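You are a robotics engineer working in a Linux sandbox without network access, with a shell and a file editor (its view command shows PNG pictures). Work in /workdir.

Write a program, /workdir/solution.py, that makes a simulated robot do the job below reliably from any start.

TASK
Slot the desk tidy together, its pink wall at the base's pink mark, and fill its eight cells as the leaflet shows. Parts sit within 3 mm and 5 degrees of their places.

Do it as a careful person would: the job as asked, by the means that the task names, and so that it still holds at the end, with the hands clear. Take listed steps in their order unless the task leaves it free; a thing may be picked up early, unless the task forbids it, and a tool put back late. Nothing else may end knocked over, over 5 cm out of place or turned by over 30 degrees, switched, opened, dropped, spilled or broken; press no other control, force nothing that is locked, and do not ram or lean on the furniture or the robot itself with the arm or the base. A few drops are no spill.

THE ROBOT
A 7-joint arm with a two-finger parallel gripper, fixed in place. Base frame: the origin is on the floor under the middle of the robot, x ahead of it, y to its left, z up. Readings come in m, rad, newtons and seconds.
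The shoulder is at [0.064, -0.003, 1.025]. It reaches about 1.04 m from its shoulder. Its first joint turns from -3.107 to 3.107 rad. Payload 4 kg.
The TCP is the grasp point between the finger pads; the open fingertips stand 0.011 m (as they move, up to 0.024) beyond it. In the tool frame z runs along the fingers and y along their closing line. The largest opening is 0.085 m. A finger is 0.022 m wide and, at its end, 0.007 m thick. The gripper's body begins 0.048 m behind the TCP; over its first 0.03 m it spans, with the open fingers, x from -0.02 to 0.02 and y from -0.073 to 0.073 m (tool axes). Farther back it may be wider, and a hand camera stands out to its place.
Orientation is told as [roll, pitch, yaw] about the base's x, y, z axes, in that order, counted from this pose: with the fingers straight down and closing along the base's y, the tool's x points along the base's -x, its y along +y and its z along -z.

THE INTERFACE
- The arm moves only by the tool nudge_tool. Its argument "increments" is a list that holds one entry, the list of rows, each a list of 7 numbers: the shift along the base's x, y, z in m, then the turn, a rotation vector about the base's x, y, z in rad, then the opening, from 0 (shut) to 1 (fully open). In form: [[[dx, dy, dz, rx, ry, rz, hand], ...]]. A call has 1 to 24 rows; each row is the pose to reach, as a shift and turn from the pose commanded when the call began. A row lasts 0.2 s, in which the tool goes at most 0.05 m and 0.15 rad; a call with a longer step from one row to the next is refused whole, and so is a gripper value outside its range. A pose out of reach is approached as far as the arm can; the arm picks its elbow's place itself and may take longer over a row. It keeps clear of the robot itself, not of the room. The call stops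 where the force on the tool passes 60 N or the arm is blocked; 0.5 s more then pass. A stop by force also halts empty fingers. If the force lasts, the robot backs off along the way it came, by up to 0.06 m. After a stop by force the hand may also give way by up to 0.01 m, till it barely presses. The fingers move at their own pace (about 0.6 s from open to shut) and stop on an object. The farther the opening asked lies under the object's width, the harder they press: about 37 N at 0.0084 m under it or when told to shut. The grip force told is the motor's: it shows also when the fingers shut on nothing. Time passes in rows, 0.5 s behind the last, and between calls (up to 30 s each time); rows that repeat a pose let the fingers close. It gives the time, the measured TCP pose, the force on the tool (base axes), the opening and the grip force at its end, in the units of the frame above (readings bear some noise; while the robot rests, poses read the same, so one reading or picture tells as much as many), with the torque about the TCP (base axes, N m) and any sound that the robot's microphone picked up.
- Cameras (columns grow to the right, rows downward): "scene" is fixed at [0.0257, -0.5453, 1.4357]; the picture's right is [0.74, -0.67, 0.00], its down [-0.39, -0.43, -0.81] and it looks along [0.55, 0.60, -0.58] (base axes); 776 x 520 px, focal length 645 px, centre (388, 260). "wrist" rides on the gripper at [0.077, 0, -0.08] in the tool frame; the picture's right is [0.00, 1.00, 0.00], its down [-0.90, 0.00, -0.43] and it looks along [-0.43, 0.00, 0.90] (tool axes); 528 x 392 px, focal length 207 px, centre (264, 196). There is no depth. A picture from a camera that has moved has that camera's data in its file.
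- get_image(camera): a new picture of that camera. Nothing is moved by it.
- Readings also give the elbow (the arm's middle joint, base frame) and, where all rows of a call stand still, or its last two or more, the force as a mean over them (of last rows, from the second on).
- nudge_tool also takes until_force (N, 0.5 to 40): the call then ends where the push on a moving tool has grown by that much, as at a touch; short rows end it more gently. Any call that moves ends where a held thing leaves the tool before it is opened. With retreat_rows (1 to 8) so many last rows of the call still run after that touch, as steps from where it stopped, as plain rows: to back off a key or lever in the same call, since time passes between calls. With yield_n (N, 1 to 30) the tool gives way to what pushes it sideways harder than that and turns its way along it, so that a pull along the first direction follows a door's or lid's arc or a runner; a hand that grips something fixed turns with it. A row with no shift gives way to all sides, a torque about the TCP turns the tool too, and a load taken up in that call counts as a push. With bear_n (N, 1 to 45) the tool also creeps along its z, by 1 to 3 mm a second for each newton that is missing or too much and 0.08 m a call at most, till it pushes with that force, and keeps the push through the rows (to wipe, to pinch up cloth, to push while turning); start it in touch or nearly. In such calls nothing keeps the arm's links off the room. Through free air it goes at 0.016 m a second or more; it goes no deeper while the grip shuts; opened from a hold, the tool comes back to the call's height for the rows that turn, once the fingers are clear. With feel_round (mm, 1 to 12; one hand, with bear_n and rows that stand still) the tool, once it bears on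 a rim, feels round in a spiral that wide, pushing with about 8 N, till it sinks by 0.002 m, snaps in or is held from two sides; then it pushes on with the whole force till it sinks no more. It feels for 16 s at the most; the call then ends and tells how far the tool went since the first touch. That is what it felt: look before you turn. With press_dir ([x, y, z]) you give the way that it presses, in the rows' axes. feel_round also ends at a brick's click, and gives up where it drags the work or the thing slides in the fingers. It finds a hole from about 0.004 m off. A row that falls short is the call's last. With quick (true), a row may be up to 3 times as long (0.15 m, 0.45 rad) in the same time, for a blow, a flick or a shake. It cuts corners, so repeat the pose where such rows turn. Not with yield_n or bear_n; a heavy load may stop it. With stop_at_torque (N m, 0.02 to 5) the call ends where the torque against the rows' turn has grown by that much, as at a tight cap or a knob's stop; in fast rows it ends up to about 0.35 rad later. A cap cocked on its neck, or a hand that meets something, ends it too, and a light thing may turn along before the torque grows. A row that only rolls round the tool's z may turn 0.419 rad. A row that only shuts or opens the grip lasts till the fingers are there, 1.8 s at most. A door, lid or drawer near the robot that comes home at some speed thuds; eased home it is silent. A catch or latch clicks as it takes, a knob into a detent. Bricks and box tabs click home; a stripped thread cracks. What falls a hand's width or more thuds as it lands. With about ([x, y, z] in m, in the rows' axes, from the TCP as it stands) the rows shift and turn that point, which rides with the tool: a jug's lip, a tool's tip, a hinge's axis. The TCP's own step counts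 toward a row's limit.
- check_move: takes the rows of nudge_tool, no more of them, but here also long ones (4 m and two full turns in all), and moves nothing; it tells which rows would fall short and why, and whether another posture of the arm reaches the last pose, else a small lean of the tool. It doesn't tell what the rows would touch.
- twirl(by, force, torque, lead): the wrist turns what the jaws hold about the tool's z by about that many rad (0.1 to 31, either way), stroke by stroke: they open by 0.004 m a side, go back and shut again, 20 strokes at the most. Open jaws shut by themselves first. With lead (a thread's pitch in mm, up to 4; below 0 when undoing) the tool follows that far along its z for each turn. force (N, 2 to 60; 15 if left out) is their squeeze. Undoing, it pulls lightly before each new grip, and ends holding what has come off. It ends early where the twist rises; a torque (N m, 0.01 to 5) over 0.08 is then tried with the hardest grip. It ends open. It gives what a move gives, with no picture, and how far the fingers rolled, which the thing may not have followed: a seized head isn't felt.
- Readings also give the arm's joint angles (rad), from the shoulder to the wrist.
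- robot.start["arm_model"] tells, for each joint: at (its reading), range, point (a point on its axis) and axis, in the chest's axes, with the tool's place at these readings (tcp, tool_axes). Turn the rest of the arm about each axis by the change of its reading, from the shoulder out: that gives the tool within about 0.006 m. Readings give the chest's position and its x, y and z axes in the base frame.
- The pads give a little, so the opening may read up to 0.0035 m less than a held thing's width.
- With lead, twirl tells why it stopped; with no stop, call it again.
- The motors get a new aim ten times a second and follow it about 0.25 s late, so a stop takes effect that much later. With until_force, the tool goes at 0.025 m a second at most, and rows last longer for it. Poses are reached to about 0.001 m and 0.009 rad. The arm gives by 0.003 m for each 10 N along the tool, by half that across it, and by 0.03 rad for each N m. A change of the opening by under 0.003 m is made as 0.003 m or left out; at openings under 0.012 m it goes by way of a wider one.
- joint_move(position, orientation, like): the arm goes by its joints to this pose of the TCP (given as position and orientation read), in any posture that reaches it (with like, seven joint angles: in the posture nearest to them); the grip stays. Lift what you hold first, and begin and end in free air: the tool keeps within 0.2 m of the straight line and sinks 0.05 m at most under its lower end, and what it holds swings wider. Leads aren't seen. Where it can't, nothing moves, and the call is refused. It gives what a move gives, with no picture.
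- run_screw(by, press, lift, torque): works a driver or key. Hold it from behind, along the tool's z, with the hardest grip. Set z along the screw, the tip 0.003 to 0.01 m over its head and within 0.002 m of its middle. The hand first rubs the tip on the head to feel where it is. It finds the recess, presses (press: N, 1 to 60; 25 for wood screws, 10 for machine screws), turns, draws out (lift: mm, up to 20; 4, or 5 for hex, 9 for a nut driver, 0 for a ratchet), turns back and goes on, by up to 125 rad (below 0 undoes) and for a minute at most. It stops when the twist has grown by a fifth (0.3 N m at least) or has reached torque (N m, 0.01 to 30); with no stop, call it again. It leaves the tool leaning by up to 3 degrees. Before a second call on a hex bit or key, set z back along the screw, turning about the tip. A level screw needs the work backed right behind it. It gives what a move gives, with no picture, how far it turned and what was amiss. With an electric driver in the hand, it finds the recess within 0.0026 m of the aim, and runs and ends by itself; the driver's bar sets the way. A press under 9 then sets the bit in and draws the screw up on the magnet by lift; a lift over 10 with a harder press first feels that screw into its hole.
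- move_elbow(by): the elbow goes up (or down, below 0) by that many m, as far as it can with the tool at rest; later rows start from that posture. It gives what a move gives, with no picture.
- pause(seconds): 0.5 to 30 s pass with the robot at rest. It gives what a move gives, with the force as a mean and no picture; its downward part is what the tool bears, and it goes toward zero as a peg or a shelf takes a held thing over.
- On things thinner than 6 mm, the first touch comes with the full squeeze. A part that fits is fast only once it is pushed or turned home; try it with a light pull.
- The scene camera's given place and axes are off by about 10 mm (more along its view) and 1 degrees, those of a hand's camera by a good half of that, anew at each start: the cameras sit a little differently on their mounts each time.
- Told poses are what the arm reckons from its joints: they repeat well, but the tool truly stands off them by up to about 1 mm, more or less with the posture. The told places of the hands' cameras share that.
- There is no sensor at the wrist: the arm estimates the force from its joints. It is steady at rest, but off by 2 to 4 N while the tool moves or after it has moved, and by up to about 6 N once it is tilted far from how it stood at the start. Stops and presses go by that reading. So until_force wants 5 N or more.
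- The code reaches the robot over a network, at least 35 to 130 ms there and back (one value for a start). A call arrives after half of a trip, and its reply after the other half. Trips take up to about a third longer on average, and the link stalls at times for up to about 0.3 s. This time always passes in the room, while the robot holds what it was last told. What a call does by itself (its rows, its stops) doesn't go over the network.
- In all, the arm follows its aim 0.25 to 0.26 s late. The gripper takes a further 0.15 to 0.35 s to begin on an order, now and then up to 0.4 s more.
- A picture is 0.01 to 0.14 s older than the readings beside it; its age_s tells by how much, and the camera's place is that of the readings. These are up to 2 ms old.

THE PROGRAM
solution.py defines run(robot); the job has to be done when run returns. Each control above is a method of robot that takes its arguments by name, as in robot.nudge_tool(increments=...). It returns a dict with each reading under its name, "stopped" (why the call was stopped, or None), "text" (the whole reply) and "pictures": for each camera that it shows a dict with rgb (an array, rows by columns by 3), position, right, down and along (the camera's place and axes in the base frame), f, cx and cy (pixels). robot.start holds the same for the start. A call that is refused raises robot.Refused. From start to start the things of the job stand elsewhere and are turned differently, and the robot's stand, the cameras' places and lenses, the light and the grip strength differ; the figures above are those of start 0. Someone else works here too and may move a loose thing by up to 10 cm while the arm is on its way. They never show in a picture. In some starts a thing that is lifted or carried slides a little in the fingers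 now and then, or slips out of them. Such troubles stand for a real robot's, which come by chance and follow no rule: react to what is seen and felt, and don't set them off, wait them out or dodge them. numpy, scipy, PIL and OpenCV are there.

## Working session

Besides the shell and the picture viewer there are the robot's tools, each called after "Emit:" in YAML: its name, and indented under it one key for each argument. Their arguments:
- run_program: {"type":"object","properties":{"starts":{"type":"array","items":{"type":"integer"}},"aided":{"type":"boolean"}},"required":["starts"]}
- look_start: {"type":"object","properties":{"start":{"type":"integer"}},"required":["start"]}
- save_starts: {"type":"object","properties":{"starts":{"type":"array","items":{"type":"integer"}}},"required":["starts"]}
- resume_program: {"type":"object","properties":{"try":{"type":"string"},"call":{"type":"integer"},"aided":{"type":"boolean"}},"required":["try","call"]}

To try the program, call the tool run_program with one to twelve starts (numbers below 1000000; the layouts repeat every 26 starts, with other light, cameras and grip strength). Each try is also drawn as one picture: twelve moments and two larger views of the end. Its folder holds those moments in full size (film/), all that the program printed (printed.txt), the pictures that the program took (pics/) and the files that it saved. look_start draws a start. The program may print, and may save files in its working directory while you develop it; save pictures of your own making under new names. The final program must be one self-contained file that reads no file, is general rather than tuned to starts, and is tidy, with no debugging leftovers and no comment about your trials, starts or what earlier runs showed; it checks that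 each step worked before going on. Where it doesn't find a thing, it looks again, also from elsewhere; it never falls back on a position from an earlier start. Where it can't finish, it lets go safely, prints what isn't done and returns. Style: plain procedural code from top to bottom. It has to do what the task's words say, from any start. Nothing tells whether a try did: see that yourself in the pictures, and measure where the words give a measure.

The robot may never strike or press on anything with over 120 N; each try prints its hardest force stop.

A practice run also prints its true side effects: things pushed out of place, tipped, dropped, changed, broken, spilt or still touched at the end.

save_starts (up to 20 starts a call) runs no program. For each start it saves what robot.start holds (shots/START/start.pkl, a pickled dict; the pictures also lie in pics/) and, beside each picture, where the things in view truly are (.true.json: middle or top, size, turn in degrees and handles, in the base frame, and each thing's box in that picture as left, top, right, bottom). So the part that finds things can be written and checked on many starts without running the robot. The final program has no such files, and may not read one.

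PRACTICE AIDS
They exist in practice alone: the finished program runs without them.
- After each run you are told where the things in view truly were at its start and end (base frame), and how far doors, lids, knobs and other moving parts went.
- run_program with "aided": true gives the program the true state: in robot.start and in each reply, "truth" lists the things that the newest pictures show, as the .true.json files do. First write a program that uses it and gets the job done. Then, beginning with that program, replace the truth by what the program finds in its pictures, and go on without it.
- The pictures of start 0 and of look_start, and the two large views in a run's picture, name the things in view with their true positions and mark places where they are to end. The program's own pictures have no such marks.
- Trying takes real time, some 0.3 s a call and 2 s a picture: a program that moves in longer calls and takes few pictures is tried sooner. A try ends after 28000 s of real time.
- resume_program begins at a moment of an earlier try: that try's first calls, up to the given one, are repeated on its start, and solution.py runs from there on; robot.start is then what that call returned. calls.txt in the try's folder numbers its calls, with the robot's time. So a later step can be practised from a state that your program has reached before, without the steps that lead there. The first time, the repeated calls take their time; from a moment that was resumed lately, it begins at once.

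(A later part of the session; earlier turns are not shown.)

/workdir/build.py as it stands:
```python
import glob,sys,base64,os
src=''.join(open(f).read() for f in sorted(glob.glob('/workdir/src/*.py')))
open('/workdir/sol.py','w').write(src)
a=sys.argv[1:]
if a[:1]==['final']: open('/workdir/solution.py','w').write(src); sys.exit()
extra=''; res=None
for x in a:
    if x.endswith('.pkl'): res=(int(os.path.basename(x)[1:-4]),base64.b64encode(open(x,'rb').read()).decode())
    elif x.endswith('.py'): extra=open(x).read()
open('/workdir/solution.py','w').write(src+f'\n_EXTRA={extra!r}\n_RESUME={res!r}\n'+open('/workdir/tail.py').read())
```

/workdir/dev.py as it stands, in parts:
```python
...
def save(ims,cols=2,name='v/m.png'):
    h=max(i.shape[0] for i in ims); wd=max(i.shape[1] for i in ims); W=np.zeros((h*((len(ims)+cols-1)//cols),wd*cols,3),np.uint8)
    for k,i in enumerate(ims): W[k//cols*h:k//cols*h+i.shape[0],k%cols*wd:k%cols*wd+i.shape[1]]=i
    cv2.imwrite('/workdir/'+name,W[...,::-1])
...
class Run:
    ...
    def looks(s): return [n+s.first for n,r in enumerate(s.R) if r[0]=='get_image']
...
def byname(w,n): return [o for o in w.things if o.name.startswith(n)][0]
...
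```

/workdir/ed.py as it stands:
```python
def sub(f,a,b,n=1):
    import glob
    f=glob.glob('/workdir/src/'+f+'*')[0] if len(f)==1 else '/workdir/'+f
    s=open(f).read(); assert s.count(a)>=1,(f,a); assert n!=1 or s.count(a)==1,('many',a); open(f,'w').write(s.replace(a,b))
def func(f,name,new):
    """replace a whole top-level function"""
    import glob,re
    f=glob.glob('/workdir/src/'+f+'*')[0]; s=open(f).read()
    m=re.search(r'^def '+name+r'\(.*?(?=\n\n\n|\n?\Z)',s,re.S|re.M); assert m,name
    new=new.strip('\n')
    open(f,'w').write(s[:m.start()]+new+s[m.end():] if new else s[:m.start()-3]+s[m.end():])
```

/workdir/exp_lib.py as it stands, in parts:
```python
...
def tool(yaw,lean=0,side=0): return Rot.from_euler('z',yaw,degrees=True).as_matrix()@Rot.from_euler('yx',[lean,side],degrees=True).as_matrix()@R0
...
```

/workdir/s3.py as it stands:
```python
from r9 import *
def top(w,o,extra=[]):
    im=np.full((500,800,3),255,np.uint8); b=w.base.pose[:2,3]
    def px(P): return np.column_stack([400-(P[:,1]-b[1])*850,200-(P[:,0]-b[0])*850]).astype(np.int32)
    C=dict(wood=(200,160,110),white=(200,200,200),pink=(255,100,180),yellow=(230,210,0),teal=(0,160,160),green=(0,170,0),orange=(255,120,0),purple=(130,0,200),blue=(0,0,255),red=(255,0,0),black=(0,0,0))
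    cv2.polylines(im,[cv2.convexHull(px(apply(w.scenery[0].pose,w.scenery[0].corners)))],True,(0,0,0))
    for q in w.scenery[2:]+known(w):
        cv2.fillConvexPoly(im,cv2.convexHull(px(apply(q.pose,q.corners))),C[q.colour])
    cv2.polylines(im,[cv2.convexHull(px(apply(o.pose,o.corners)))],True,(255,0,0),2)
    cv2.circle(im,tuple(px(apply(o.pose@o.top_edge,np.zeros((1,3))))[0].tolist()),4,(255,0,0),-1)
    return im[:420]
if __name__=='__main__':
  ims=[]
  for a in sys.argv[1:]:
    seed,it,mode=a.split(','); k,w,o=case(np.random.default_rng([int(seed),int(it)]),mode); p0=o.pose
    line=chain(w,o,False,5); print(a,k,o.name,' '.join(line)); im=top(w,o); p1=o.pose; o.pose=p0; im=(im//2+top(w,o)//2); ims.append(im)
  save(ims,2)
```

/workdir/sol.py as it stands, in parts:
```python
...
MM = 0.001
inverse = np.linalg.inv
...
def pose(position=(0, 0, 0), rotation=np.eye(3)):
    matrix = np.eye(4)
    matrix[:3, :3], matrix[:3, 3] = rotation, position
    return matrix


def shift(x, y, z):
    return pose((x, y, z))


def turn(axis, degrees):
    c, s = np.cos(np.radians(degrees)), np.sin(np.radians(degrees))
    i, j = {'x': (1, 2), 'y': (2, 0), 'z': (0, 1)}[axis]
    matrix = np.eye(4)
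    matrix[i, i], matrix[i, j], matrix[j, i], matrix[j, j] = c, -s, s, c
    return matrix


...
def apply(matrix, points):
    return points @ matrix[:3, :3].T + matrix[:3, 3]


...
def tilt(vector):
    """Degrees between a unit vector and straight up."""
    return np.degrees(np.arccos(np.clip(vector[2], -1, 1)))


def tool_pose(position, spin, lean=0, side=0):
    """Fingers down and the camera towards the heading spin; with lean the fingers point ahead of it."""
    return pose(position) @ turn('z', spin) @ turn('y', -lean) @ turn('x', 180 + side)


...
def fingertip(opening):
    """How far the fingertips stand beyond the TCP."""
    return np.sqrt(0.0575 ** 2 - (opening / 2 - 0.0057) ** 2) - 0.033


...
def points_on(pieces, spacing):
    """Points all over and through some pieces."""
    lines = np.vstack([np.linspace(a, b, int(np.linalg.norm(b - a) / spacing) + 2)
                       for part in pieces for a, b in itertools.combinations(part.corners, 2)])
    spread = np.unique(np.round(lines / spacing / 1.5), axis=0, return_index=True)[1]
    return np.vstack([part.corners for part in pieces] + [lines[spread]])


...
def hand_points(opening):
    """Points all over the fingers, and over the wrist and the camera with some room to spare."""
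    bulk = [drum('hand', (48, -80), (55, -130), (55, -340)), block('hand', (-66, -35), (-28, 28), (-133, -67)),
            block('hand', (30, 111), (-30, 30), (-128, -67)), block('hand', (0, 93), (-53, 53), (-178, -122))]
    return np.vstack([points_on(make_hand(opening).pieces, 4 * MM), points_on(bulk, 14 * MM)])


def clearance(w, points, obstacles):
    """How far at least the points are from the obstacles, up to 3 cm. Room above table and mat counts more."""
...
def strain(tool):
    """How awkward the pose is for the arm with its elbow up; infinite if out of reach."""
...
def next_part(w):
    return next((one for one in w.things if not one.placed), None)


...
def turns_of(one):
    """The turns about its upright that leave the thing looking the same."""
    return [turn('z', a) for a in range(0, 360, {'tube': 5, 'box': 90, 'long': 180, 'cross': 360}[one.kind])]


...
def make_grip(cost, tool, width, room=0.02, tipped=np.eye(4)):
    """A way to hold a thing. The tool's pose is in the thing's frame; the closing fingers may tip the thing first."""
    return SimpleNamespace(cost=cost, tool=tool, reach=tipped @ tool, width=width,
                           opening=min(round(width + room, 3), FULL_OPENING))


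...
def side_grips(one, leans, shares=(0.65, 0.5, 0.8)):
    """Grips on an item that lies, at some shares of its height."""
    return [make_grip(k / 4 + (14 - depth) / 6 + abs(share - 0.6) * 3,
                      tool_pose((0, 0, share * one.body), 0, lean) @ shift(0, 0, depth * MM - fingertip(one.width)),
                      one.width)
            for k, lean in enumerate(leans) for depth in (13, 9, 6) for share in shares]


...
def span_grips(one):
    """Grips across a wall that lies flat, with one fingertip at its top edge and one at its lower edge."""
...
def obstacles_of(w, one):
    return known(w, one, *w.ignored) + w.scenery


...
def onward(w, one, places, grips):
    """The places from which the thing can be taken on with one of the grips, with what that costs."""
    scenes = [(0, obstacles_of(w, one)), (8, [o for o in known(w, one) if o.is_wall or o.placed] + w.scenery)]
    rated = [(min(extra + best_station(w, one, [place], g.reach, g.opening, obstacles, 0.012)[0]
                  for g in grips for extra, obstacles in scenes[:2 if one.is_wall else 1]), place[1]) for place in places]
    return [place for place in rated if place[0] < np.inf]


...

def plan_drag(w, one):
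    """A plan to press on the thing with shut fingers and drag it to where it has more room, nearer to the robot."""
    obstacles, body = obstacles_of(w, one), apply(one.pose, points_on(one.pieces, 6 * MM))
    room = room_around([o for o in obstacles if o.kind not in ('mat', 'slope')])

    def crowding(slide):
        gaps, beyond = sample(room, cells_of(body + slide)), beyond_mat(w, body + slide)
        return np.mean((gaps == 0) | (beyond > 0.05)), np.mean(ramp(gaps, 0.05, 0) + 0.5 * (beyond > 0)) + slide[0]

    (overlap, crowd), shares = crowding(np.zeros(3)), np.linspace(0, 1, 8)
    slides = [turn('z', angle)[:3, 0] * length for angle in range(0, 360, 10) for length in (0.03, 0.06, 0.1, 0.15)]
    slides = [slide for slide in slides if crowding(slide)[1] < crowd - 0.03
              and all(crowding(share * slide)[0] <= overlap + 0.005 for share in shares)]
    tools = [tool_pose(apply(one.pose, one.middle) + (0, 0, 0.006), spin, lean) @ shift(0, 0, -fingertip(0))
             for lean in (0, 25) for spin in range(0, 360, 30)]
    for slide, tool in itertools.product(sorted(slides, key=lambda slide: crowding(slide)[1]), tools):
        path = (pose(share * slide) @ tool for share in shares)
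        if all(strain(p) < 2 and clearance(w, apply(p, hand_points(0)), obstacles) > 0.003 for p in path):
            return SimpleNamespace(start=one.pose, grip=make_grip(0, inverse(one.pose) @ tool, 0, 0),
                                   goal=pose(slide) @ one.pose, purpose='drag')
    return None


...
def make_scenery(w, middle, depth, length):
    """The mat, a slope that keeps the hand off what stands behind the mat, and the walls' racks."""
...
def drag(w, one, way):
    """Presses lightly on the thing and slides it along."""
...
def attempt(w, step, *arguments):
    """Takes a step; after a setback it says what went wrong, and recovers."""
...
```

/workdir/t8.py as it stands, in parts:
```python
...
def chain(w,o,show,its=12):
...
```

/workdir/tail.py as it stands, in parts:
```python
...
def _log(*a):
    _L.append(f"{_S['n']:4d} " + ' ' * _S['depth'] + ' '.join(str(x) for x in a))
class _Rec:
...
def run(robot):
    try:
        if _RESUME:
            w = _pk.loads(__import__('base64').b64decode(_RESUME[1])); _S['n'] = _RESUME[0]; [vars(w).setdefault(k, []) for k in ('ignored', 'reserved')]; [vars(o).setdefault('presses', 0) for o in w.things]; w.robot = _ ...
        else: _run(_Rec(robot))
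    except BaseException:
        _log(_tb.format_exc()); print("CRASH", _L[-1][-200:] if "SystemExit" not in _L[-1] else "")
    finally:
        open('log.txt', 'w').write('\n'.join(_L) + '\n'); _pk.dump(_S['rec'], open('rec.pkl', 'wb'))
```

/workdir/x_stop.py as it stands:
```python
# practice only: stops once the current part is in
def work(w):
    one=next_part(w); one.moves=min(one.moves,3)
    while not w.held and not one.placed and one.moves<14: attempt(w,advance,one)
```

Emit:
resume_program:
  try: "026_start216"
  call: 186

```text
start 216: the program ran to its end; ended at 357 s after 12 calls; force stops 0; side effects: none; picture: runs/028_start216/film.png
truly, at the start (base frame, m): long pink wall middle [0.66, 0.445, 0.77], turned -90.0 degrees; long yellow wall middle [0.71, 0.445, 0.776], turned -90.0 degrees; long teal wall middle [0.76, 0.445, 0.782], turned -90.0 degrees; white cross wall middle [0.71, -0.025, 0.779], turned -90.0 degrees; white cross wall middle [0.71, -0.075, 0.779], turned -90.0 degrees; white cross wall middle [0.71, -0.125, 0.779], turned -90.0 degrees; white cross wall middle [0.71, -0.175, 0.779], turned -90.0 degrees; white cross wall middle [0.71, -0.225, 0.779], turned -90.0 degrees; green glue bottle middle [0.612, -0.124, 0.803], turned -113.0 degrees; orange crayon box middle [0.584, 0.416, 0.796], turned -136.0 degrees; purple glitter tube middle [0.488, 0.444, 0.796], turned 114.0 degrees; blue chalk box middle [0.591, -0.319, 0.787], turned -5.0 degrees; red poster paint pot middle [0.416, 0.082, 0.758], turned 86.0 degrees; black clip box middle [0.461, -0.025, 0.78], turned -141.0 degrees; yellow poster paint pot middle [0.597, 0.343, 0.782], turned 68.0 degrees; teal glue stick middle [0.445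, 0.544, 0.781], turned -133.0 degrees
truly, at the end (base frame, m): long pink wall middle [0.585, 0.16, 0.776], turned -90.0 degrees; long yellow wall middle [0.633, 0.16, 0.782], turned -90.0 degrees; long teal wall middle [0.681, 0.16, 0.788], turned -90.0 degrees; white cross wall middle [0.633, 0.16, 0.794], turned -90.0 degrees; white cross wall middle [0.633, 0.256, 0.794], turned -90.0 degrees; white cross wall middle [0.633, 0.064, 0.794], turned -90.0 degrees; white cross wall middle [0.633, 0.208, 0.794], turned -90.0 degrees; white cross wall middle [0.71, -0.225, 0.779], turned -90.0 degrees; green glue bottle middle [0.612, -0.124, 0.803], turned -113.0 degrees; orange crayon box middle [0.584, 0.416, 0.796], turned -136.0 degrees; purple glitter tube middle [0.488, 0.444, 0.796], turned 114.0 degrees; blue chalk box middle [0.591, -0.319, 0.787], turned -5.0 degrees; red poster paint pot middle [0.416, 0.082, 0.758], turned 86.0 degrees; black clip box middle [0.461, -0.025, 0.78], turned -141.0 degrees; yellow poster paint pot middle [0.597, 0.343, 0.782], turned 68.0 degrees; teal glue stick middle [0.445, 0.544, 0.781], turned -133.0 degrees
```

```bash
cd /workdir && cat runs/028_start216/log.txt; ls runs/025_start43/w*.pkl | xargs -n1 basename | tr '\n' ' '; sed -n 40,75p runs/025_start43/log.txt | cut -c1-200; python build.py x_stop.py runs/025_start43/w46.pkl
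```

```text
 186 == ADVANCE cross wall 4 t 334.1 cpu 1
 186  PRESS cross wall 4
 190   drive True touch 15 miss [0.4 0.4 2.1] [-0.1 -0.1 -0.1] F [-1.4  0.7  5.1] w 0.0407
 195   tidy 0.8 [-0.3 -0.1  0.   0. ]
 195   misfit cross wall 4 3.22 [ 1.3 -0.1 16.   0.6  2.4  0.2] 
 195   inspect cross wall 4 0.52
 195   misfit cross wall 4 0.12 [ 0.   0.3  0.4 -0.2  0.1  0.2] 
 195 RECOVER
 198   tidy 0.73 [-0.   0.1  0.  -0.1]
 198   tidy 0.73 [-1.1  3.6  0.  -0.1]
 198   tidy 0.39 [ 0.  0.  0. -0.]
 198   tidy 0.39 [0. 0. 0. 0.]
 198   tidy 0.06 [0. 0. 0. 0.]
 198  refind [-0.   0.   0.  -0.1]
w107.pkl w110.pkl w113.pkl w116.pkl w119.pkl w25.pkl w36.pkl w46.pkl w49.pkl w52.pkl w63.pkl w66.pkl w69.pkl w72.pkl w75.pkl w85.pkl w88.pkl w91.pkl w94.pkl w97.pkl   36   tidy 0.79 [-0.8  0.7  0.   0.1]
  36   tidy 0.08 [0. 0. 0. 0.]
  36   tidy 0.07 [ 0. -0.  0. -0.]
  36   tidy 0.26 [ 0. -0.  0. -0.]
  36  refind [0.1 0.6 0.  0.1]
  36 == ADVANCE pink wall t 86.3 cpu 29
  36  SURVEY pink wall
  46   tidy 0.77 [-0.1 -0.4 -0.  -0. ]
  46    search pink wall [0.22, 0.21, 0.17, 0.05, 0.0]
  46    hunt pink wall [0.87, 0.87, 0.87, 0.87]
  46   located pink wall [625.7 445.9 767.4] err[-0.3 -0.1  0.4] tilt 142.2/142 yaw -90.0/-90.0
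  46  misfit pink wall 99.7 [-285.5   88.9   -9.2 -142.2    0.    -0.1] err[-0.3 -0.1  0.4] tilt 142.2/142 yaw -90.0/-90.0
  46 == ADVANCE pink wall t 103.8 cpu 37
  46  misfit pink wall 99.7 [-285.5   88.9   -9.2 -142.2    0.    -0.1] err[-0.3 -0.1  0.4] tilt 142.2/142 yaw -90.0/-90.0
  46  SETBACK there is no room to take the pink wall
  46 RECOVER
  49   tidy 0.79 [ 0.1 -0.2  0.   0. ]
  49   tidy 0.79 [-0.9  0.1  0.   0. ]
  49   tidy 0.15 [ 0.  0.  0. -0.]
  49   tidy 0.36 [0. 0. 0. 0.]
  49   tidy 0.0 [ 0.  0.  0. -0.]
  49  refind [ 0.1 -0.3  0.   0. ]
  49 == ADVANCE pink wall t 118.2 cpu 39
  49  misfit pink wall 99.78 [-285.8   88.9   -9.2 -142.2    0.    -0.1] err[-0.3 -0.1  0.4] tilt 142.2/142 yaw -90.0/-90.0
  49  SETBACK there is no room to take the pink wall
  49 RECOVER
  52   tidy 0.79 [ 0.   0.1  0.  -0.1]
  52   tidy 0.79 [-0.8  0.2  0.  -0.1]
  52   tidy 0.12 [ 0.  0.  0. -0.]
  52   tidy 0.05 [ 0.  0.  0. -0.]
  52   tidy 0.26 [ 0. -0.  0. -0.]
  52  refind [ 0.1  0.1  0.  -0.1]
  52 == ADVANCE pink wall t 122.9 cpu 41
  52  SURVEY pink wall
  63   tidy 0.75 [-0.   0.1 -0.   0.1]
  63    search pink wall [0.26, 0.25, 0.21, 0.09, 0.01]
```

Emit:
resume_program:
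  try: "025_start43"
  call: 46

```text
start 43: the program ran to its end; ended at 327 s after 110 calls; force stops 0; side effects: none; picture: runs/029_start43/film.png
truly, at the start (base frame, m): long pink wall middle [0.61, 0.445, 0.77], turned -90.0 degrees; long yellow wall middle [0.66, 0.445, 0.776], turned -90.0 degrees; long teal wall middle [0.71, 0.445, 0.782], turned -90.0 degrees; white cross wall middle [0.66, -0.025, 0.779], turned -90.0 degrees; white cross wall middle [0.66, -0.075, 0.779], turned -90.0 degrees; white cross wall middle [0.66, -0.125, 0.779], turned -90.0 degrees; white cross wall middle [0.66, -0.175, 0.779], turned -90.0 degrees; white cross wall middle [0.66, -0.225, 0.779], turned -90.0 degrees; green glue bottle middle [0.397, -0.155, 0.797], turned 34.0 degrees; orange crayon box middle [0.432, 0.448, 0.796], turned -35.0 degrees; purple glitter tube middle [0.478, 0.36, 0.796], turned 139.0 degrees; blue chalk box middle [0.647, -0.286, 0.79], turned -47.0 degrees; red poster paint pot middle [0.526, -0.019, 0.782], turned 44.0 degrees; black clip box middle [0.564, -0.185, 0.782], turned -169.0 degrees; yellow poster paint pot middle [0.444, 0.514, 0.782], turned 84.0 degrees; teal glue stick middle [0.532, 0.417, 0.787], turned 3.0 degrees
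truly, at the end (base frame, m): long pink wall middle [0.537, 0.16, 0.776], turned -90.0 degrees; long yellow wall middle [0.66, 0.445, 0.776], turned -90.0 degrees; long teal wall middle [0.71, 0.445, 0.782], turned -90.0 degrees; white cross wall middle [0.66, -0.025, 0.779], turned -90.0 degrees; white cross wall middle [0.66, -0.075, 0.779], turned -90.0 degrees; white cross wall middle [0.66, -0.125, 0.779], turned -90.0 degrees; white cross wall middle [0.66, -0.175, 0.779], turned -90.0 degrees; white cross wall middle [0.66, -0.225, 0.779], turned -90.0 degrees; green glue bottle middle [0.397, -0.155, 0.797], turned 34.0 degrees; orange crayon box middle [0.432, 0.448, 0.796], turned -35.0 degrees; purple glitter tube middle [0.478, 0.36, 0.796], turned 139.0 degrees; blue chalk box middle [0.647, -0.286, 0.79], turned -47.0 degrees; red poster paint pot middle [0.526, -0.019, 0.782], turned 44.0 degrees; black clip box middle [0.564, -0.185, 0.782], turned -169.0 degrees; yellow poster paint pot middle [0.444, 0.514, 0.782], turned 84.0 degrees; teal glue stick middle [0.532, 0.417, 0.787], turned 3.0 degrees
Setback: the pink wall slipped out of the fingers.
```

```bash
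cd /workdir && grep -v "tidy 0\|misfit" runs/029_start43/log.txt | cut -c1-190; grep -n "ADVANCE\|SETBACK\|located" runs/025_start46/log.txt | sed -n 28,42p| cut -c1-150;  python build.py x_stop.py runs/025_start46/w270.pkl
```

```text
  46 == ADVANCE pink wall t 103.8 cpu 1
  46  pick pink wall at [616.2 445.9 779.7] grip [ 72.    0.  -19.4] lean 180 spin 90 open 0.028 ('move', [468.0, 190.0, 780.0], 142) handtilt 3
  49   loose pink wall 0.82 [ 0.2 -0.2  0.1 -0.1 -0.2  0.1] 
  51   loose pink wall 0.82 [ 0.   0.1 -0.1 -0.  -0.1  0.1] 
  52  drive True touch 9 miss [-0.6  0.2 -0.4] [-0.1 -0.2  0.2] F [-1.2 -0.4  1.4] w 0.0275
  53  grip True 0.0065 22.0
  57   STOP stopped in row 22: the force on the tool changed by as much as was asked; the commanded pose now lies on the row's line, as far along as the tool got
  57  drive False touch 7 miss [0.4 0.5 6.8] [ 0.3  0.1 -0.2] F [-1.5  0.2  0.2] w 0.0059
  58 == ADVANCE pink wall t 132.9 cpu 4
  58  SURVEY pink wall
  69    search pink wall [0.22, 0.04, 0.04, 0.04, 0.0]
  69    hunt pink wall [0.71, 0.71, 0.3, 0.3]
  69   located pink wall [471.5 191.1 749.6] 
  69 == ADVANCE pink wall t 153.8 cpu 10
  69  pick pink wall at [487.  191.2 749.6] grip [  0.  -20.2  20. ] lean 90 spin 90 open 0.056 ('move', [625.0, 479.0, 778.0], 106) handtilt 0
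  72   loose pink wall 0.84 [ 0.3  0.3  0.1  0.1 -0.1 -0.1] 
  74   loose pink wall 0.9 [-0.   0.4 -0.4  0.   0.   0.1] 
  75  drive True touch 9 miss [-0.  -0.2  0. ] [-0.1 -0.   0. ] F [-0.6  0.7  2.6] w 0.0564
  76  grip True 0.04 22.4
  77   STOP stopped in row 7: the held thing left the tool; the commanded pose is now the measured one
  77   SETBACK the pink wall slipped out of the fingers
  77 RECOVER
  80  refind [-0.1 -0.1 -0.   0. ]
  80 == ADVANCE pink wall t 178.6 cpu 13
  80  SURVEY pink wall
  90    search pink wall [0.14, 0.07, 0.04, 0.03, 0.0]
  90    hunt pink wall [0.74, 0.74, 0.67, 0.3]
  90   located pink wall [473.7 190.9 750.2] 
  90 == ADVANCE pink wall t 195.6 cpu 20
  90  pick pink wall at [489.2 191.  750.3] grip [  0.  -20.2  20. ] lean 90 spin 90 open 0.056 ('move', [625.0, 479.0, 778.0], 106) handtilt 0
  93   loose pink wall 0.83 [ 0.   0.7 -0.2  0.3 -0.2  0. ] 
  95   loose pink wall 0.87 [ 0.   0.7 -0.1  0.   0.   0.1] 
  96  drive True touch 9 miss [-0.5  0.1  0.2] [-0.1 -0.1 -0. ] F [-0.6 -0.3  2.6] w 0.0564
  97  grip True 0.04 22.8
 101   STOP stopped in row 4: the force on the tool changed by as much as was asked; the commanded pose now lies on the row's line, as far along as the tool got
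 101  drive False touch 7 miss [ 0.4 -0.   9.3] [ 0.1  0.  -0. ] F [-0.4 -0.5  1.8] w 0.04
 102 == ADVANCE pink wall t 226.8 cpu 22
 102  SURVEY pink wall
 113    search pink wall [0.15, 0.11, 0.07, 0.02, 0.0]
 113    hunt pink wall [0.82, 0.82, 0.29, 0.28]
 113   located pink wall [611.5 478.8 771.4] 
 113 == ADVANCE pink wall t 246.8 cpu 30
 113  pick pink wall at [627.  478.9 771.4] grip [24.   0.  50.4] lean 0 spin 90 open 0.029 ('move', [458.0, 162.0, 755.0], 0) handtilt 40
 116   loose pink wall 0.68 [ 0.1  0.1 -0.6  0.  -0.  -0. ] 
 118   loose pink wall 0.82 [ 0.  -0.1  0.1 -0.   0.   0. ] 
 119  drive True touch 9 miss [-0.4  0.3 -0.2] [ 0.   0.  -0.2] F [ 0.1 -0.5  0.6] w 0.0284
 122  grip False 0.0105 22.4
 123  drive True touch 20 miss [-0.2 -0.1  0. ] [ 0.1 -0.1 -0.1] F [-0.4 -0.3 -0.8] w 0.0059
 124  grip True 0.0059 21.8
 126  held 0.59 [-1.9  0.  -4.2  0.   2.5  0. ] 
 129   STOP stopped in row 22: the force on the tool changed by as much as was asked; the commanded pose now lies on the row's line, as far along as the tool got
 129  drive False touch 7 miss [0.1 0.2 7.9] [-0.1  0.1  0. ] F [-0.6 -1.5  2.9] w 0.0059
 130 == ADVANCE pink wall t 288.1 cpu 31
 130  pick pink wall at [458.  162.  755.2] grip [ 0.   0.  37.5] lean 0 spin 90 open 0.026 seat handtilt 0
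 133   loose pink wall 0.84 [ 0.1 -0.3  0.  -0.   0.  -0. ] 
 135   loose pink wall 0.9 [-0.  -0.1  0.2  0.1 -0.   0. ] 
 136  drive True touch 9 miss [ 0.3  0.1 -0.2] [-0.   0.2 -0. ] F [ 0.6 -1.1  2.1] w 0.0259
 137  grip True 0.0059 21.9
 139   held 0.48 [ 0.2 -0.   0.  -0.  -0.2 -0. ] 
 140   drive True touch 9 miss [-0.2  0.4 -0.2] [-0.1  0.2  0. ] F [-0.5 -0.3  2.4] w 0.0059
 141   held 0.52 [ 0.  0.  0. -0. -0. -0.] 
 142   drive True touch 9 miss [ 0.  -0.3 -0.6] [-0.1  0.2  0.1] F [-0.8 -1.1  1.7] w 0.0059
 143   held 0.46 [ 0. -0.  0. -0. -0. -0.] 
 144   drive True touch 9 miss [ 0.4 -0.   0.6] [ 0.3 -0.1 -0.2] F [-0.7  0.   0.8] w 0.0059
 145   drive True touch 18 miss [ 1.6 -0.3  0.8] [-0.7 -0.  -0.1] F [2.8 0.3 3.2] w 0.0059
 146   drive True touch 18 miss [0.2 0.2 0.4] [ 0.1 -0.  -0.1] F [-2.7  0.4  1. ] w 0.0059
 147   drive True touch 18 miss [-0.3  0.1  1.6] [-0. -0. -0.] F [-4.5 -0.1  4.4] w 0.0059
 147  insert 0.1
 153  inspect pink wall 0.85
 153 RECOVER
 156  refind [ 0.1 -0.2 -0.  -0. ]
229: 228   located green bottle [ 386.1 -155.   802.4] err[ 0.1  0.  -0.6] tilt 0.0/0 yaw 1.8/20.0
231: 228 == ADVANCE green bottle t 396.7 cpu 46
249: 247 == ADVANCE orange box t 431.8 cpu 48
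257: 257  SETBACK the orange box slipped out of the fingers
265: 260 == ADVANCE orange box t 456.5 cpu 50
270: 270   located orange box [440.6   6.1 792.7] err[ 0.6  0.1 -0.3] tilt 132.3/132 yaw -5.9/-6.0
272: 270 == ADVANCE orange box t 473.9 cpu 56
274: 270  SETBACK there is no room to take the orange box
282: 273 == ADVANCE orange box t 489.6 cpu 62
284: 273  SETBACK there is no room to take the orange box
292: 276 == ADVANCE orange box t 498.3 cpu 67
297: 284   located orange box [440.7   6.2 792.8] err[ 0.7  0.2 -0.2] tilt 132.5/132 yaw 84.9/-6.0
299: 284 == ADVANCE orange box t 512.4 cpu 71
301: 284  SETBACK there is no room to take the orange box
309: 287 == ADVANCE orange box t 527.2 cpu 77
```

Emit:
resume_program:
  try: "025_start46"
  call: 270

```text
start 46: the program ran to its end; ended at 573 s after 49 calls; force stops 0; side effects: none; picture: runs/030_start46/film.png
truly, at the start (base frame, m): long pink wall middle [0.56, 0.295, 0.77], turned -90.0 degrees; long yellow wall middle [0.61, 0.295, 0.776], turned -90.0 degrees; long teal wall middle [0.66, 0.295, 0.782], turned -90.0 degrees; white cross wall middle [0.61, -0.175, 0.779], turned -90.0 degrees; white cross wall middle [0.61, -0.225, 0.779], turned -90.0 degrees; white cross wall middle [0.61, -0.275, 0.779], turned -90.0 degrees; white cross wall middle [0.61, -0.325, 0.779], turned -90.0 degrees; white cross wall middle [0.61, -0.375, 0.779], turned -90.0 degrees; green glue bottle middle [0.386, -0.155, 0.803], turned 14.0 degrees; orange crayon box middle [0.523, 0.178, 0.796], turned -176.0 degrees; purple glitter tube middle [0.341, 0.223, 0.79], turned -62.0 degrees; blue chalk box middle [0.405, -0.464, 0.787], turned -167.0 degrees; red poster paint pot middle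 [0.341, -0.09, 0.776], turned 45.0 degrees; black clip box middle [0.421, -0.273, 0.782], turned -169.0 degrees; yellow poster paint pot middle [0.517, 0.324, 0.782], turned -159.0 degrees; teal glue stick middle [0.381, 0.359, 0.787], turned 71.0 degrees
truly, at the end (base frame, m): long pink wall middle [0.485, 0.009, 0.776], turned -90.0 degrees; long yellow wall middle [0.533, 0.009, 0.782], turned -90.0 degrees; long teal wall middle [0.581, 0.009, 0.788], turned -90.0 degrees; white cross wall middle [0.533, 0.01, 0.794], turned -90.0 degrees; white cross wall middle [0.533, 0.105, 0.794], turned -90.0 degrees; white cross wall middle [0.533, -0.087, 0.794], turned -90.0 degrees; white cross wall middle [0.533, 0.057, 0.794], turned -90.0 degrees; white cross wall middle [0.533, -0.039, 0.794], turned -90.0 degrees; green glue bottle middle [0.557, 0.081, 0.818], turned 53.0 degrees; orange crayon box middle [0.558, 0.035, 0.811], turned 0.0 degrees; purple glitter tube middle [0.341, 0.223, 0.79], turned -62.0 degrees; blue chalk box middle [0.405, -0.464, 0.787], turned -167.0 degrees; red poster paint pot middle [0.341, -0.09, 0.776], turned 45.0 degrees; black clip box middle [0.421, -0.273, 0.782], turned -169.0 degrees; yellow poster paint pot middle [0.517, 0.324, 0.782], turned -159.0 degrees; teal glue stick middle [0.381, 0.359, 0.787], turned 71.0 degrees
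```

```bash
cd /workdir && grep -v "tidy 0\|misfit" runs/030_start46/log.txt | grep "pick\|SETB\|STOP\|held" | cut -c1-190;  grep -n "ADVANCE\|SETBACK\|located\|LETGO" runs/024_start41/log.txt | sed -n 17,50p| cut -c1-150
```

```text
 270  pick orange box at [477.4   2.7 826.3] grip [12.1  0.  52.9] lean 135 spin -6 open 0.056 ('move', [415.0, 271.0, 764.0], 90) handtilt 3
 280  held 0.8 [-0.1  0.   0.3 -0.   0.   0. ] 
 283   STOP stopped in row 15: the force on the tool changed by as much as was asked; the commanded pose now lies on the row's line, as far along as the tool got
 284  pick orange box at [414.7 271.  764. ] grip [ 7.2  0.  72.2] lean 45 spin 150 open 0.056 ('move', [458.0, 218.0, 746.0], 0) handtilt 45
 293  held 0.63 [ 0.1 -0.1 -0.4 -0.   0.  -0. ] 
 296   STOP stopped in row 16: the force on the tool changed by as much as was asked; the commanded pose now lies on the row's line, as far along as the tool got
 297  pick orange box at [458. 218. 746.] grip [ 0.   0.  91.2] lean 0 spin 0 open 0.056 seat handtilt 0
 306   held 0.65 [-0.  -0.1  0.2 -0.  -0.  -0. ] 
 308   held 0.73 [ 0.2 -0.   0.1 -0.  -0.1 -0. ] 
30:  25 == ADVANCE pink wall t 43.9 cpu 24
36:  33  LETGO pink wall 10 29
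38:  35  SETBACK the pink wall slipped out of the fingers
46:  38 == ADVANCE pink wall t 88.5 cpu 25
50:  48   located pink wall [610.5 444.9 770.7] err[ 0.5  0.9 -0.3] tilt 0.4/2 yaw 90.0/-90.0
52:  48 == ADVANCE pink wall t 105.4 cpu 28
75:  71 == ADVANCE yellow wall t 147.8 cpu 29
81:  79  LETGO yellow wall 18 25
83:  81  SETBACK the yellow wall slipped out of the fingers
91:  84 == ADVANCE yellow wall t 173.5 cpu 30
95:  94   located yellow wall [613.8 276.7 777.1] err[-0.2  0.7 -7.9] tilt 0.3/6 yaw 90.0/-90.0
97:  94 == ADVANCE yellow wall t 190.5 cpu 32
120: 117 == ADVANCE yellow wall t 228.0 cpu 34
143: 140 == ADVANCE teal wall t 264.8 cpu 35
149: 148  LETGO teal wall 20 25
151: 150  SETBACK the teal wall slipped out of the fingers
159: 153 == ADVANCE teal wall t 291.3 cpu 36
164: 163   located teal wall [697.1 238.  749.4] err[ 0.1 -0.   0.4] tilt 89.9/90 yaw 91.5/-89.0
166: 163 == ADVANCE teal wall t 308.7 cpu 41
168: 163  SETBACK there is no room to take the teal wall
176: 166 == ADVANCE teal wall t 320.4 cpu 43
178: 166  SETBACK there is no room to take the teal wall
186: 169 == ADVANCE teal wall t 325.2 cpu 45
191: 179   located teal wall [697.1 238.1 749.4] err[0.1 0.1 0.4] tilt 90.0/90 yaw -88.5/-89.0
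193: 179 == ADVANCE teal wall t 341.9 cpu 50
195: 179  SETBACK there is no room to take the teal wall
203: 182 == ADVANCE teal wall t 354.3 cpu 52
205: 182  SETBACK there is no room to take the teal wall
213: 185 == ADVANCE teal wall t 359.3 cpu 54
215: 185  SETBACK there is no room to take the teal wall
223: 188 == ADVANCE teal wall t 364.1 cpu 56
225: 188  SETBACK there is no room to take the teal wall
233: 191 == ADVANCE teal wall t 368.9 cpu 57
238: 201   located teal wall [697.1 238.  749.5] err[0.1 0.  0.5] tilt 90.0/90 yaw -88.5/-89.0
```

```bash
cd /workdir && python build.py x_stop.py runs/024_start41/w163.pkl
```

```text
(no output)
```

Emit:
resume_program:
  try: "024_start41"
  call: 163

```text
start 41: the program ran to its end; ended at 498 s after 81 calls; force stops 0; side effects: none; picture: runs/031_start41/film.png
truly, at the start (base frame, m): long pink wall middle [0.61, 0.445, 0.77], turned -90.0 degrees; long yellow wall middle [0.66, 0.445, 0.776], turned -90.0 degrees; long teal wall middle [0.71, 0.445, 0.782], turned -90.0 degrees; white cross wall middle [0.66, -0.025, 0.779], turned -90.0 degrees; white cross wall middle [0.66, -0.075, 0.779], turned -90.0 degrees; white cross wall middle [0.66, -0.125, 0.779], turned -90.0 degrees; white cross wall middle [0.66, -0.175, 0.779], turned -90.0 degrees; white cross wall middle [0.66, -0.225, 0.779], turned -90.0 degrees; green glue bottle middle [0.335, 0.041, 0.758], turned -91.0 degrees; orange crayon box middle [0.561, 0.464, 0.796], turned 155.0 degrees; purple glitter tube middle [0.433, 0.505, 0.796], turned -36.0 degrees; blue chalk box middle [0.448, -0.234, 0.793], turned -76.0 degrees; red poster paint pot middle [0.433, -0.158, 0.782], turned 26.0 degrees; black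 clip box middle [0.454, -0.019, 0.782], turned 43.0 degrees; yellow poster paint pot middle [0.451, 0.389, 0.782], turned -170.0 degrees; teal glue stick middle [0.534, 0.34, 0.787], turned 134.0 degrees
truly, at the end (base frame, m): long pink wall middle [0.537, 0.16, 0.776], turned -90.0 degrees; long yellow wall middle [0.585, 0.16, 0.782], turned -90.0 degrees; long teal wall middle [0.697, 0.238, 0.749], turned -89.0 degrees; white cross wall middle [0.66, -0.025, 0.779], turned -90.0 degrees; white cross wall middle [0.66, -0.075, 0.779], turned -90.0 degrees; white cross wall middle [0.66, -0.125, 0.779], turned -90.0 degrees; white cross wall middle [0.66, -0.175, 0.779], turned -90.0 degrees; white cross wall middle [0.66, -0.225, 0.779], turned -90.0 degrees; green glue bottle middle [0.335, 0.041, 0.758], turned -91.0 degrees; orange crayon box middle [0.561, 0.464, 0.796], turned 155.0 degrees; purple glitter tube middle [0.433, 0.505, 0.796], turned -36.0 degrees; blue chalk box middle [0.448, -0.234, 0.793], turned -76.0 degrees; red poster paint pot middle [0.433, -0.158, 0.782], turned 26.0 degrees; black clip box middle [0.454, -0.019, 0.782], turned 43.0 degrees; yellow poster paint pot middle [0.451, 0.389, 0.782], turned -170.0 degrees; teal glue stick middle [0.534, 0.34, 0.787], turned 134.0 degrees
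Setback: there is no room to take the teal wall.
Setback: there is no room to take the teal wall.
Setback: there is no room to take the teal wall.
Setback: there is no room to take the teal wall.
Setback: there is no room to take the teal wall.
Setback: there is no room to take the teal wall.
```

```bash
cd /workdir && grep -v "tidy 0\|misfit" runs/031_start41/log.txt | cut -c1-190 | head -90
```

```text
 163 == ADVANCE teal wall t 308.7 cpu 1
 163  SETBACK there is no room to take the teal wall
 163 RECOVER
 166  refind [ 0.   0.3  0.  -0.1]
 166 == ADVANCE teal wall t 317.0 cpu 4
 166  SURVEY teal wall
 176    search teal wall [0.15, 0.04, 0.03, 0.03, 0.0]
 176    hunt teal wall [0.81, 0.8, 0.8, 0.05]
 176   located teal wall [697.1 238.  749.4] 
 176 == ADVANCE teal wall t 333.7 cpu 10
 176  SETBACK there is no room to take the teal wall
 176 RECOVER
 179  refind [-0.1  0.6  0.  -0.1]
 179 == ADVANCE teal wall t 347.1 cpu 13
 179  SURVEY teal wall
 189    search teal wall [0.04, 0.03, 0.03, 0.02, 0.0]
 189    hunt teal wall [0.78, 0.78, 0.78, 0.78]
 189   located teal wall [697.2 238.2 749.8] 
 189 == ADVANCE teal wall t 363.7 cpu 18
 189  SETBACK there is no room to take the teal wall
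 189 RECOVER
 192  refind [-0.   0.3 -0.   0. ]
 192 == ADVANCE teal wall t 376.7 cpu 21
 192  SURVEY teal wall
 202    search teal wall [0.04, 0.03, 0.03, 0.03, 0.0]
 202    hunt teal wall [0.81, 0.81, 0.81, 0.15]
 202   located teal wall [697.1 238.2 749.7] 
 202 == ADVANCE teal wall t 393.5 cpu 29
 202  SETBACK there is no room to take the teal wall
 202 RECOVER
 205  refind [ 0.   0.2 -0.  -0. ]
 205 == ADVANCE teal wall t 408.4 cpu 32
 205  SURVEY teal wall
 215    search teal wall [0.03, 0.03, 0.03, 0.02, 0.0]
 215    hunt teal wall [0.79, 0.79, 0.79, 0.26]
 215   located teal wall [697.1 238.1 749.5] 
 215 == ADVANCE teal wall t 425.0 cpu 38
 215  SETBACK there is no room to take the teal wall
 215 RECOVER
 218  refind [-0.5  0.   0.  -0. ]
 218 == ADVANCE teal wall t 438.5 cpu 41
 218  SURVEY teal wall
 228    search teal wall [0.04, 0.03, 0.03, 0.02, 0.0]
 228    hunt teal wall [0.78, 0.77, 0.77, 0.31]
 228   located teal wall [696.9 238.1 749.7] 
 228 == ADVANCE teal wall t 455.3 cpu 46
 228  SETBACK there is no room to take the teal wall
 228 RECOVER
 231  refind [-0.3  0.3  0.  -0. ]
 231 == ADVANCE teal wall t 468.7 cpu 49
 231  SURVEY teal wall
 241    search teal wall [0.13, 0.04, 0.03, 0.03, 0.0]
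 241    hunt teal wall [0.79, 0.79, 0.23, 0.22]
 241   located teal wall [697.1 238.1 749.4] 
 241 RECOVER
 244  refind [ 0.1  0.3 -0.   0. ]
```

```bash
cd /workdir && ls runs/031_start41/film | tail -3; cat > u2.py <<'E'
from s3 import *
r=Run('runs/031_start41',163); w=r.w(176); o=byname(w,'teal wall')
ims=[top(w,o)]
ims.append(r.pic(r.looks()[2])['rgb'])
save(ims,2)
print(w.scenery[1].corners, o.pose)
E
python u2.py
```

```text
09_343s.png
10_404s.png
11_498s.png
[[ 0.16 -0.9   0.  ]
 [ 0.56 -0.9   0.  ]
 [ 0.56 -0.9   0.5 ]
 [ 0.16  0.9   0.  ]
 [ 0.56  0.9   0.  ]
 [ 0.56  0.9   0.5 ]] [[-0.03 -0.    1.    0.67]
 [ 1.   -0.    0.03  0.24]
 [ 0.    1.    0.    0.75]
 [ 0.    0.    0.    1.  ]]
```

View /workdir/v/m.png

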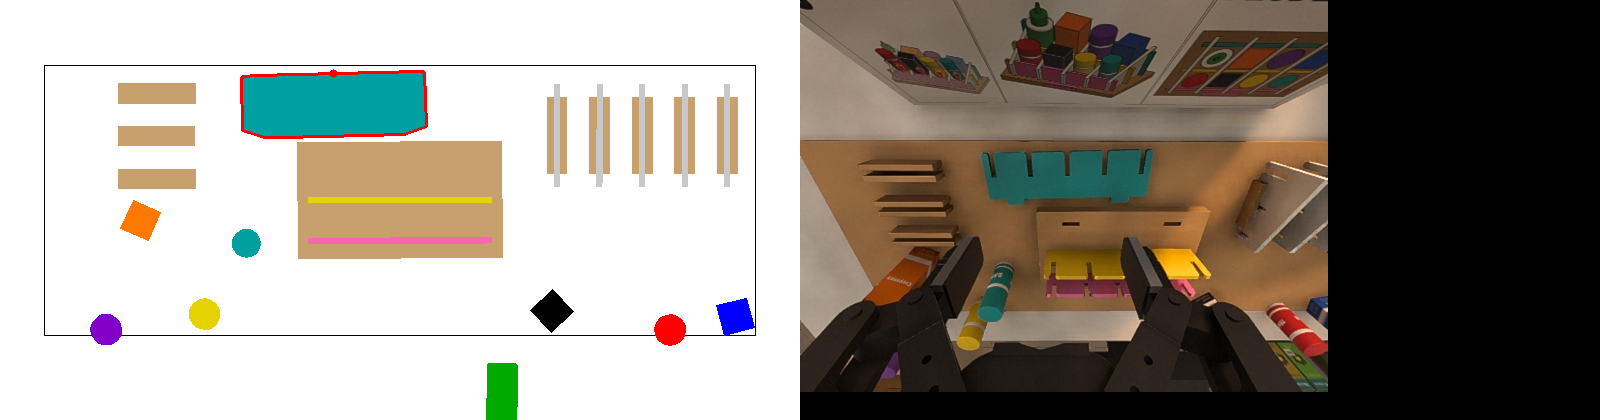

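```bash
cd /workdir && cat > u2.py <<'E'
from s3 import *
from collections import Counter
r=Run('runs/024_start41'); w=r.w(163); o=byname(w,'teal wall'); w.ignored=[]; w.reserved=[]
m=w.scenery[0]; w.scenery[1]=make_scenery(w,m.pose,*(2000*m.corners.max(0)[:2]))[1]
obs=obstacles_of(w,o); C=Counter()
for g in span_grips(o):
    for t in turns_of(o):
        p=o.pose@t@g.reach
        if p[2,2]>=-0.45: continue
        H=apply(p,hand_points(g.opening)); b=[(q.kind,round(clearance(w,H,[q])*1000,1)) for q in obs if clearance(w,H,[q])<0.0027]
        C[('S' if strain(p)==np.inf else '')+'+'.join(sorted(set(x[0] for x in b)))]+=1
        if strain(p)<np.inf and len(b)<=1: print(g.tool[:3,3]*1000,g.opening,round(tilt(-p[:3,2])),b)
print(C)
print(chain(w,o,True))
E
python u2.py
```

```text
[  0.   -15.63  32.  ] 0.08 0 [('base', np.float64(-3.1))]
[  0.   -15.63  32.  ] 0.072 0 [('base', np.float64(-1.1))]
[  6.61 -14.17  32.  ] 0.08 25 [('base', np.float64(-4.7))]
[ -0.   -15.63  32.  ] 0.08 0 [('base', np.float64(-3.1))]
[ -0.   -15.63  32.  ] 0.072 0 [('base', np.float64(-1.1))]
[  6.61 -14.17  32.  ] 0.08 25 [('base', np.float64(-4.7))]
[ 0.   15.63 32.  ] 0.08 0 [('base', np.float64(-3.1))]
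[ 0.   15.63 32.  ] 0.072 0 [('base', np.float64(-1.1))]
[-6.61 14.17 32.  ] 0.08 25 [('base', np.float64(-4.7))]
[-0.   15.63 32.  ] 0.08 0 [('base', np.float64(-3.1))]
[-0.   15.63 32.  ] 0.072 0 [('base', np.float64(-1.1))]
[-6.61 14.17 32.  ] 0.08 25 [('base', np.float64(-4.7))]
[ 24.   -15.63  32.  ] 0.08 0 [('base', np.float64(-3.1))]
[ 24.   -15.63  32.  ] 0.072 0 [('base', np.float64(-0.6))]
[ 30.61 -14.17  32.  ] 0.08 25 [('base', np.float64(-4.2))]
[ 24.   -15.63  32.  ] 0.08 0 [('base', np.float64(-3.1))]
[ 24.   -15.63  32.  ] 0.072 0 [('base', np.float64(-0.6))]
[ 30.61 -14.17  32.  ] 0.08 25 [('base', np.float64(-4.2))]
[24.   15.63 32.  ] 0.08 0 [('base', np.float64(-3.1))]
[24.   15.63 32.  ] 0.072 0 [('base', np.float64(-1.6))]
[17.39 14.17 32.  ] 0.08 25 [('base', np.float64(-5.2))]
[24.   15.63 32.  ] 0.08 0 [('base', np.float64(-3.1))]
[24.   15.63 32.  ] 0.072 0 [('base', np.float64(-1.6))]
[17.39 14.17 32.  ] 0.08 25 [('base', np.float64(-5.2))]
[-24.   -15.63  32.  ] 0.08 0 [('base', np.float64(-3.1))]
[-24.   -15.63  32.  ] 0.072 0 [('base', np.float64(-1.6))]
[-17.39 -14.17  32.  ] 0.08 25 [('base', np.float64(-5.2))]
[-24.   -15.63  32.  ] 0.08 0 [('base', np.float64(-3.1))]
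[-24.   -15.63  32.  ] 0.072 0 [('base', np.float64(-1.6))]
[-17.39 -14.17  32.  ] 0.08 25 [('base', np.float64(-5.2))]
[-24.    15.63  32.  ] 0.08 0 [('base', np.float64(-3.1))]
[-24.    15.63  32.  ] 0.072 0 [('base', np.float64(-0.6))]
[-30.61  14.17  32.  ] 0.08 25 [('base', np.float64(-4.2))]
[-24.    15.63  32.  ] 0.08 0 [('base', np.float64(-3.1))]
[-24.    15.63  32.  ] 0.072 0 [('base', np.float64(-0.6))]
[-30.61  14.17  32.  ] 0.08 25 [('base', np.float64(-4.2))]
[ 44.   -15.63  32.  ] 0.08 0 [('base', np.float64(-3.1))]
[ 44.   -15.63  32.  ] 0.072 0 [('base', np.float64(-0.2))]
[ 37.39 -14.17  32.  ] 0.08 25 [('base', np.float64(-4.2))]
[ 44.   -15.63  32.  ] 0.08 0 [('base', np.float64(-3.1))]
[ 44.   -15.63  32.  ] 0.072 0 [('base', np.float64(-0.2))]
[ 37.39 -14.17  32.  ] 0.08 25 [('base', np.float64(-4.2))]
[44.   15.63 32.  ] 0.08 0 [('base', np.float64(-3.0))]
[44.   15.63 32.  ] 0.072 0 [('base', np.float64(-1.7))]
[37.39 14.17 32.  ] 0.08 25 [('base', np.float64(-5.7))]
[44.   15.63 32.  ] 0.08 0 [('base', np.float64(-3.0))]
[44.   15.63 32.  ] 0.072 0 [('base', np.float64(-1.7))]
[37.39 14.17 32.  ] 0.08 25 [('base', np.float64(-5.7))]
[-44.   -15.63  32.  ] 0.08 0 [('base', np.float64(-3.0))]
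[-44.   -15.63  32.  ] 0.072 0 [('base', np.float64(-1.7))]
[-37.39 -14.17  32.  ] 0.08 25 [('base', np.float64(-5.7))]
[-44.   -15.63  32.  ] 0.08 0 [('base', np.float64(-3.0))]
[-44.   -15.63  32.  ] 0.072 0 [('base', np.float64(-1.7))]
[-37.39 -14.17  32.  ] 0.08 25 [('base', np.float64(-5.7))]
[-44.    15.63  32.  ] 0.08 0 [('base', np.float64(-3.1))]
[-44.    15.63  32.  ] 0.072 0 [('base', np.float64(-0.2))]
[-37.39  14.17  32.  ] 0.08 25 [('base', np.float64(-4.2))]
[-44.    15.63  32.  ] 0.08 0 [('base', np.float64(-3.1))]
[-44.    15.63  32.  ] 0.072 0 [('base', np.float64(-0.2))]
[-37.39  14.17  32.  ] 0.08 25 [('base', np.float64(-4.2))]
[ 72.   -13.06  27.5 ] 0.085 0 [('base', np.float64(-4.1))]
[ 72.   -13.06  27.5 ] 0.081 0 [('base', np.float64(-5.4))]
[ 72.   -13.06  27.5 ] 0.085 0 [('base', np.float64(-4.1))]
[ 72.   -13.06  27.5 ] 0.081 0 [('base', np.float64(-5.4))]
[72.   13.06 27.5 ] 0.085 0 []
[72.   13.06 27.5 ] 0.081 0 []
[66.48 11.83 27.5 ] 0.085 25 [('mat', np.float64(1.5))]
[66.48 11.83 27.5 ] 0.081 25 [('mat', np.float64(-2.1))]
[72.   13.06 27.5 ] 0.085 0 []
[72.   13.06 27.5 ] 0.081 0 []
[66.48 11.83 27.5 ] 0.085 25 [('mat', np.float64(1.5))]
[66.48 11.83 27.5 ] 0.081 25 [('mat', np.float64(-2.1))]
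[-72.   -13.06  27.5 ] 0.085 0 []
[-72.   -13.06  27.5 ] 0.081 0 []
[-66.48 -11.83  27.5 ] 0.085 25 [('mat', np.float64(1.5))]
[-66.48 -11.83  27.5 ] 0.081 25 [('mat', np.float64(-2.1))]
[-72.   -13.06  27.5 ] 0.085 0 []
[-72.   -13.06  27.5 ] 0.081 0 []
[-66.48 -11.83  27.5 ] 0.085 25 [('mat', np.float64(1.5))]
[-66.48 -11.83  27.5 ] 0.081 25 [('mat', np.float64(-2.1))]
[-72.    13.06  27.5 ] 0.085 0 [('base', np.float64(-4.1))]
[-72.    13.06  27.5 ] 0.081 0 [('base', np.float64(-5.4))]
[-72.    13.06  27.5 ] 0.085 0 [('base', np.float64(-4.1))]
[-72.    13.06  27.5 ] 0.081 0 [('base', np.float64(-5.4))]
Counter({'base+box+cross+long+mat+rack+slope+tube': 168, 'Sbase+box+cross+long+mat+rack+slope+tube': 168, 'base': 68, 'base+mat': 44, 'Sbase': 16, 'Sbase+mat': 16, '': 8, 'mat': 8, 'Smat': 8})
['orange>s>[-3,9,L12 o56 s66/60 c30/30.0][-0.04, 0.37]', 'teal w>l>[72,36,L90 o85 s91/0 c12/19.5][0.02, 0.28]', 'teal w>s>[0,-10,L0 o29 s0/90 c9/30.0][-0.13, 0.03]', 'teal w[0,3,L0 o26 s90/90 c30/23.5]']
```

```bash
cd /workdir && python - <<'E'
from ed import *
func('c','plan_drag','''
def plan_drag(w, one):
    """A plan to press on the lying thing with shut fingers and drag it to where it can be taken."""
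    obstacles, body = obstacles_of(w, one), apply(one.pose, points_on(one.pieces, 6 * MM))
    solids, shares = [o for o in obstacles if o.kind != 'mat'], np.linspace(0, 1, 8)
    least = min(0, clearance(w, body, solids)) - 0.002
    slides = [turn('z', angle)[:3, 0] * length for angle in range(0, 360, 15) for length in (0.015, 0.03, 0.06, 0.11)]
    places = [(20 * np.linalg.norm(slide), pose(slide) @ one.pose) for slide in slides
              if all(clearance(w, body + share * slide, solids) > least for share in shares)]
    grips = [g for g in span_grips(one) if g.cost < 3] if one.is_wall else side_grips(one, (90, -90))[::9]
    tools = [tool_pose(apply(one.pose, one.middle) + (0, 0, one.width / 2 + 0.003), spin, lean) @ shift(0, 0, -fingertip(0))
             for lean in (0, 25) for spin in range(0, 360, 30)]
    for (_, place), tool in itertools.product(sorted(onward(w, one, places, grips), key=lambda p: p[0]), tools):
        path = (pose(share * (place - one.pose)[:3, 3]) @ tool for share in shares)
        if all(strain(p) < 2 and clearance(w, apply(p, hand_points(0)), obstacles) > 0.003 for p in path):
            return SimpleNamespace(start=one.pose, grip=make_grip(0, inverse(one.pose) @ tool, 0, 0), goal=place,
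                                   purpose='drag')
    return None
''')
sub('tail.py',"w.robot = _Rec(robot); work(w)","w.scenery[1] = make_scenery(w, w.scenery[0].pose, *(2000 * w.scenery[0].corners.max(0)[:2]))[1]; w.robot = _Rec(robot); work(w)")
E
python s3.py 2,3,mat 2,9,mat 2,20,gap 1,9,mat 1,21,mat 1,24,mat
cat > x_drag.py <<'E'
# practice only: drags first, then stops once the current part is in
def work(w):
    one=next_part(w); one.moves=3
    way=plan_drag(w,one); _log('DRAGPLAN',(way.goal-way.start)[:3,3]*1000); drag(w,one,way); _log('F',w.reply['contact_force'],w.reply['text'][:300])
    while not w.held and not one.placed and one.moves<14: attempt(w,advance,one)
E
python build.py x_drag.py runs/024_start41/w163.pkl
```

```text
2,3,mat 24 teal wall teal w>d>[-10,39,L95 o0 s90/90 c11/3.4][0.01, 0.17] yellow>s>[-3,9,L12 o56 s37/60 c11/20.7][-0.12, 0.37] teal w>l>[-0,32,L90 o80 s101/-0 c14/18.2][0.03, 0.28] teal w>s>[0,-10,L0 o29 s0/90 c9/30.0][-0.15, -0.03] teal w[0,3,L0 o26 s90/90 c30/23.5]
2,9,mat 24 cross wall 2 X>d>[-0,34,L90 o0 s60/60 c4/14.8][0.13, -0.14] yellow>s>[0,9,L0 o56 s47/60 c10/15.0][-0.12, 0.34] purple>s>[-3,9,L12 o56 s39/30 c30/17.2][-0.12, 0.25] X>l>[-24,44,L90 o57 s17/97 c5/10.6][0.05, 0.31] X>s>[-3,5,L14 o29 s104/90 c6/30.0][-0.15, 0.03] LOOP
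2,20,gap 7 teal wall FAIL teal wall
1,9,mat 6 cross wall 3 FAIL cross wall 3
1,21,mat 15 cross wall 4 FAIL cross wall 4
1,24,mat 0 teal wall FAIL teal wall
```

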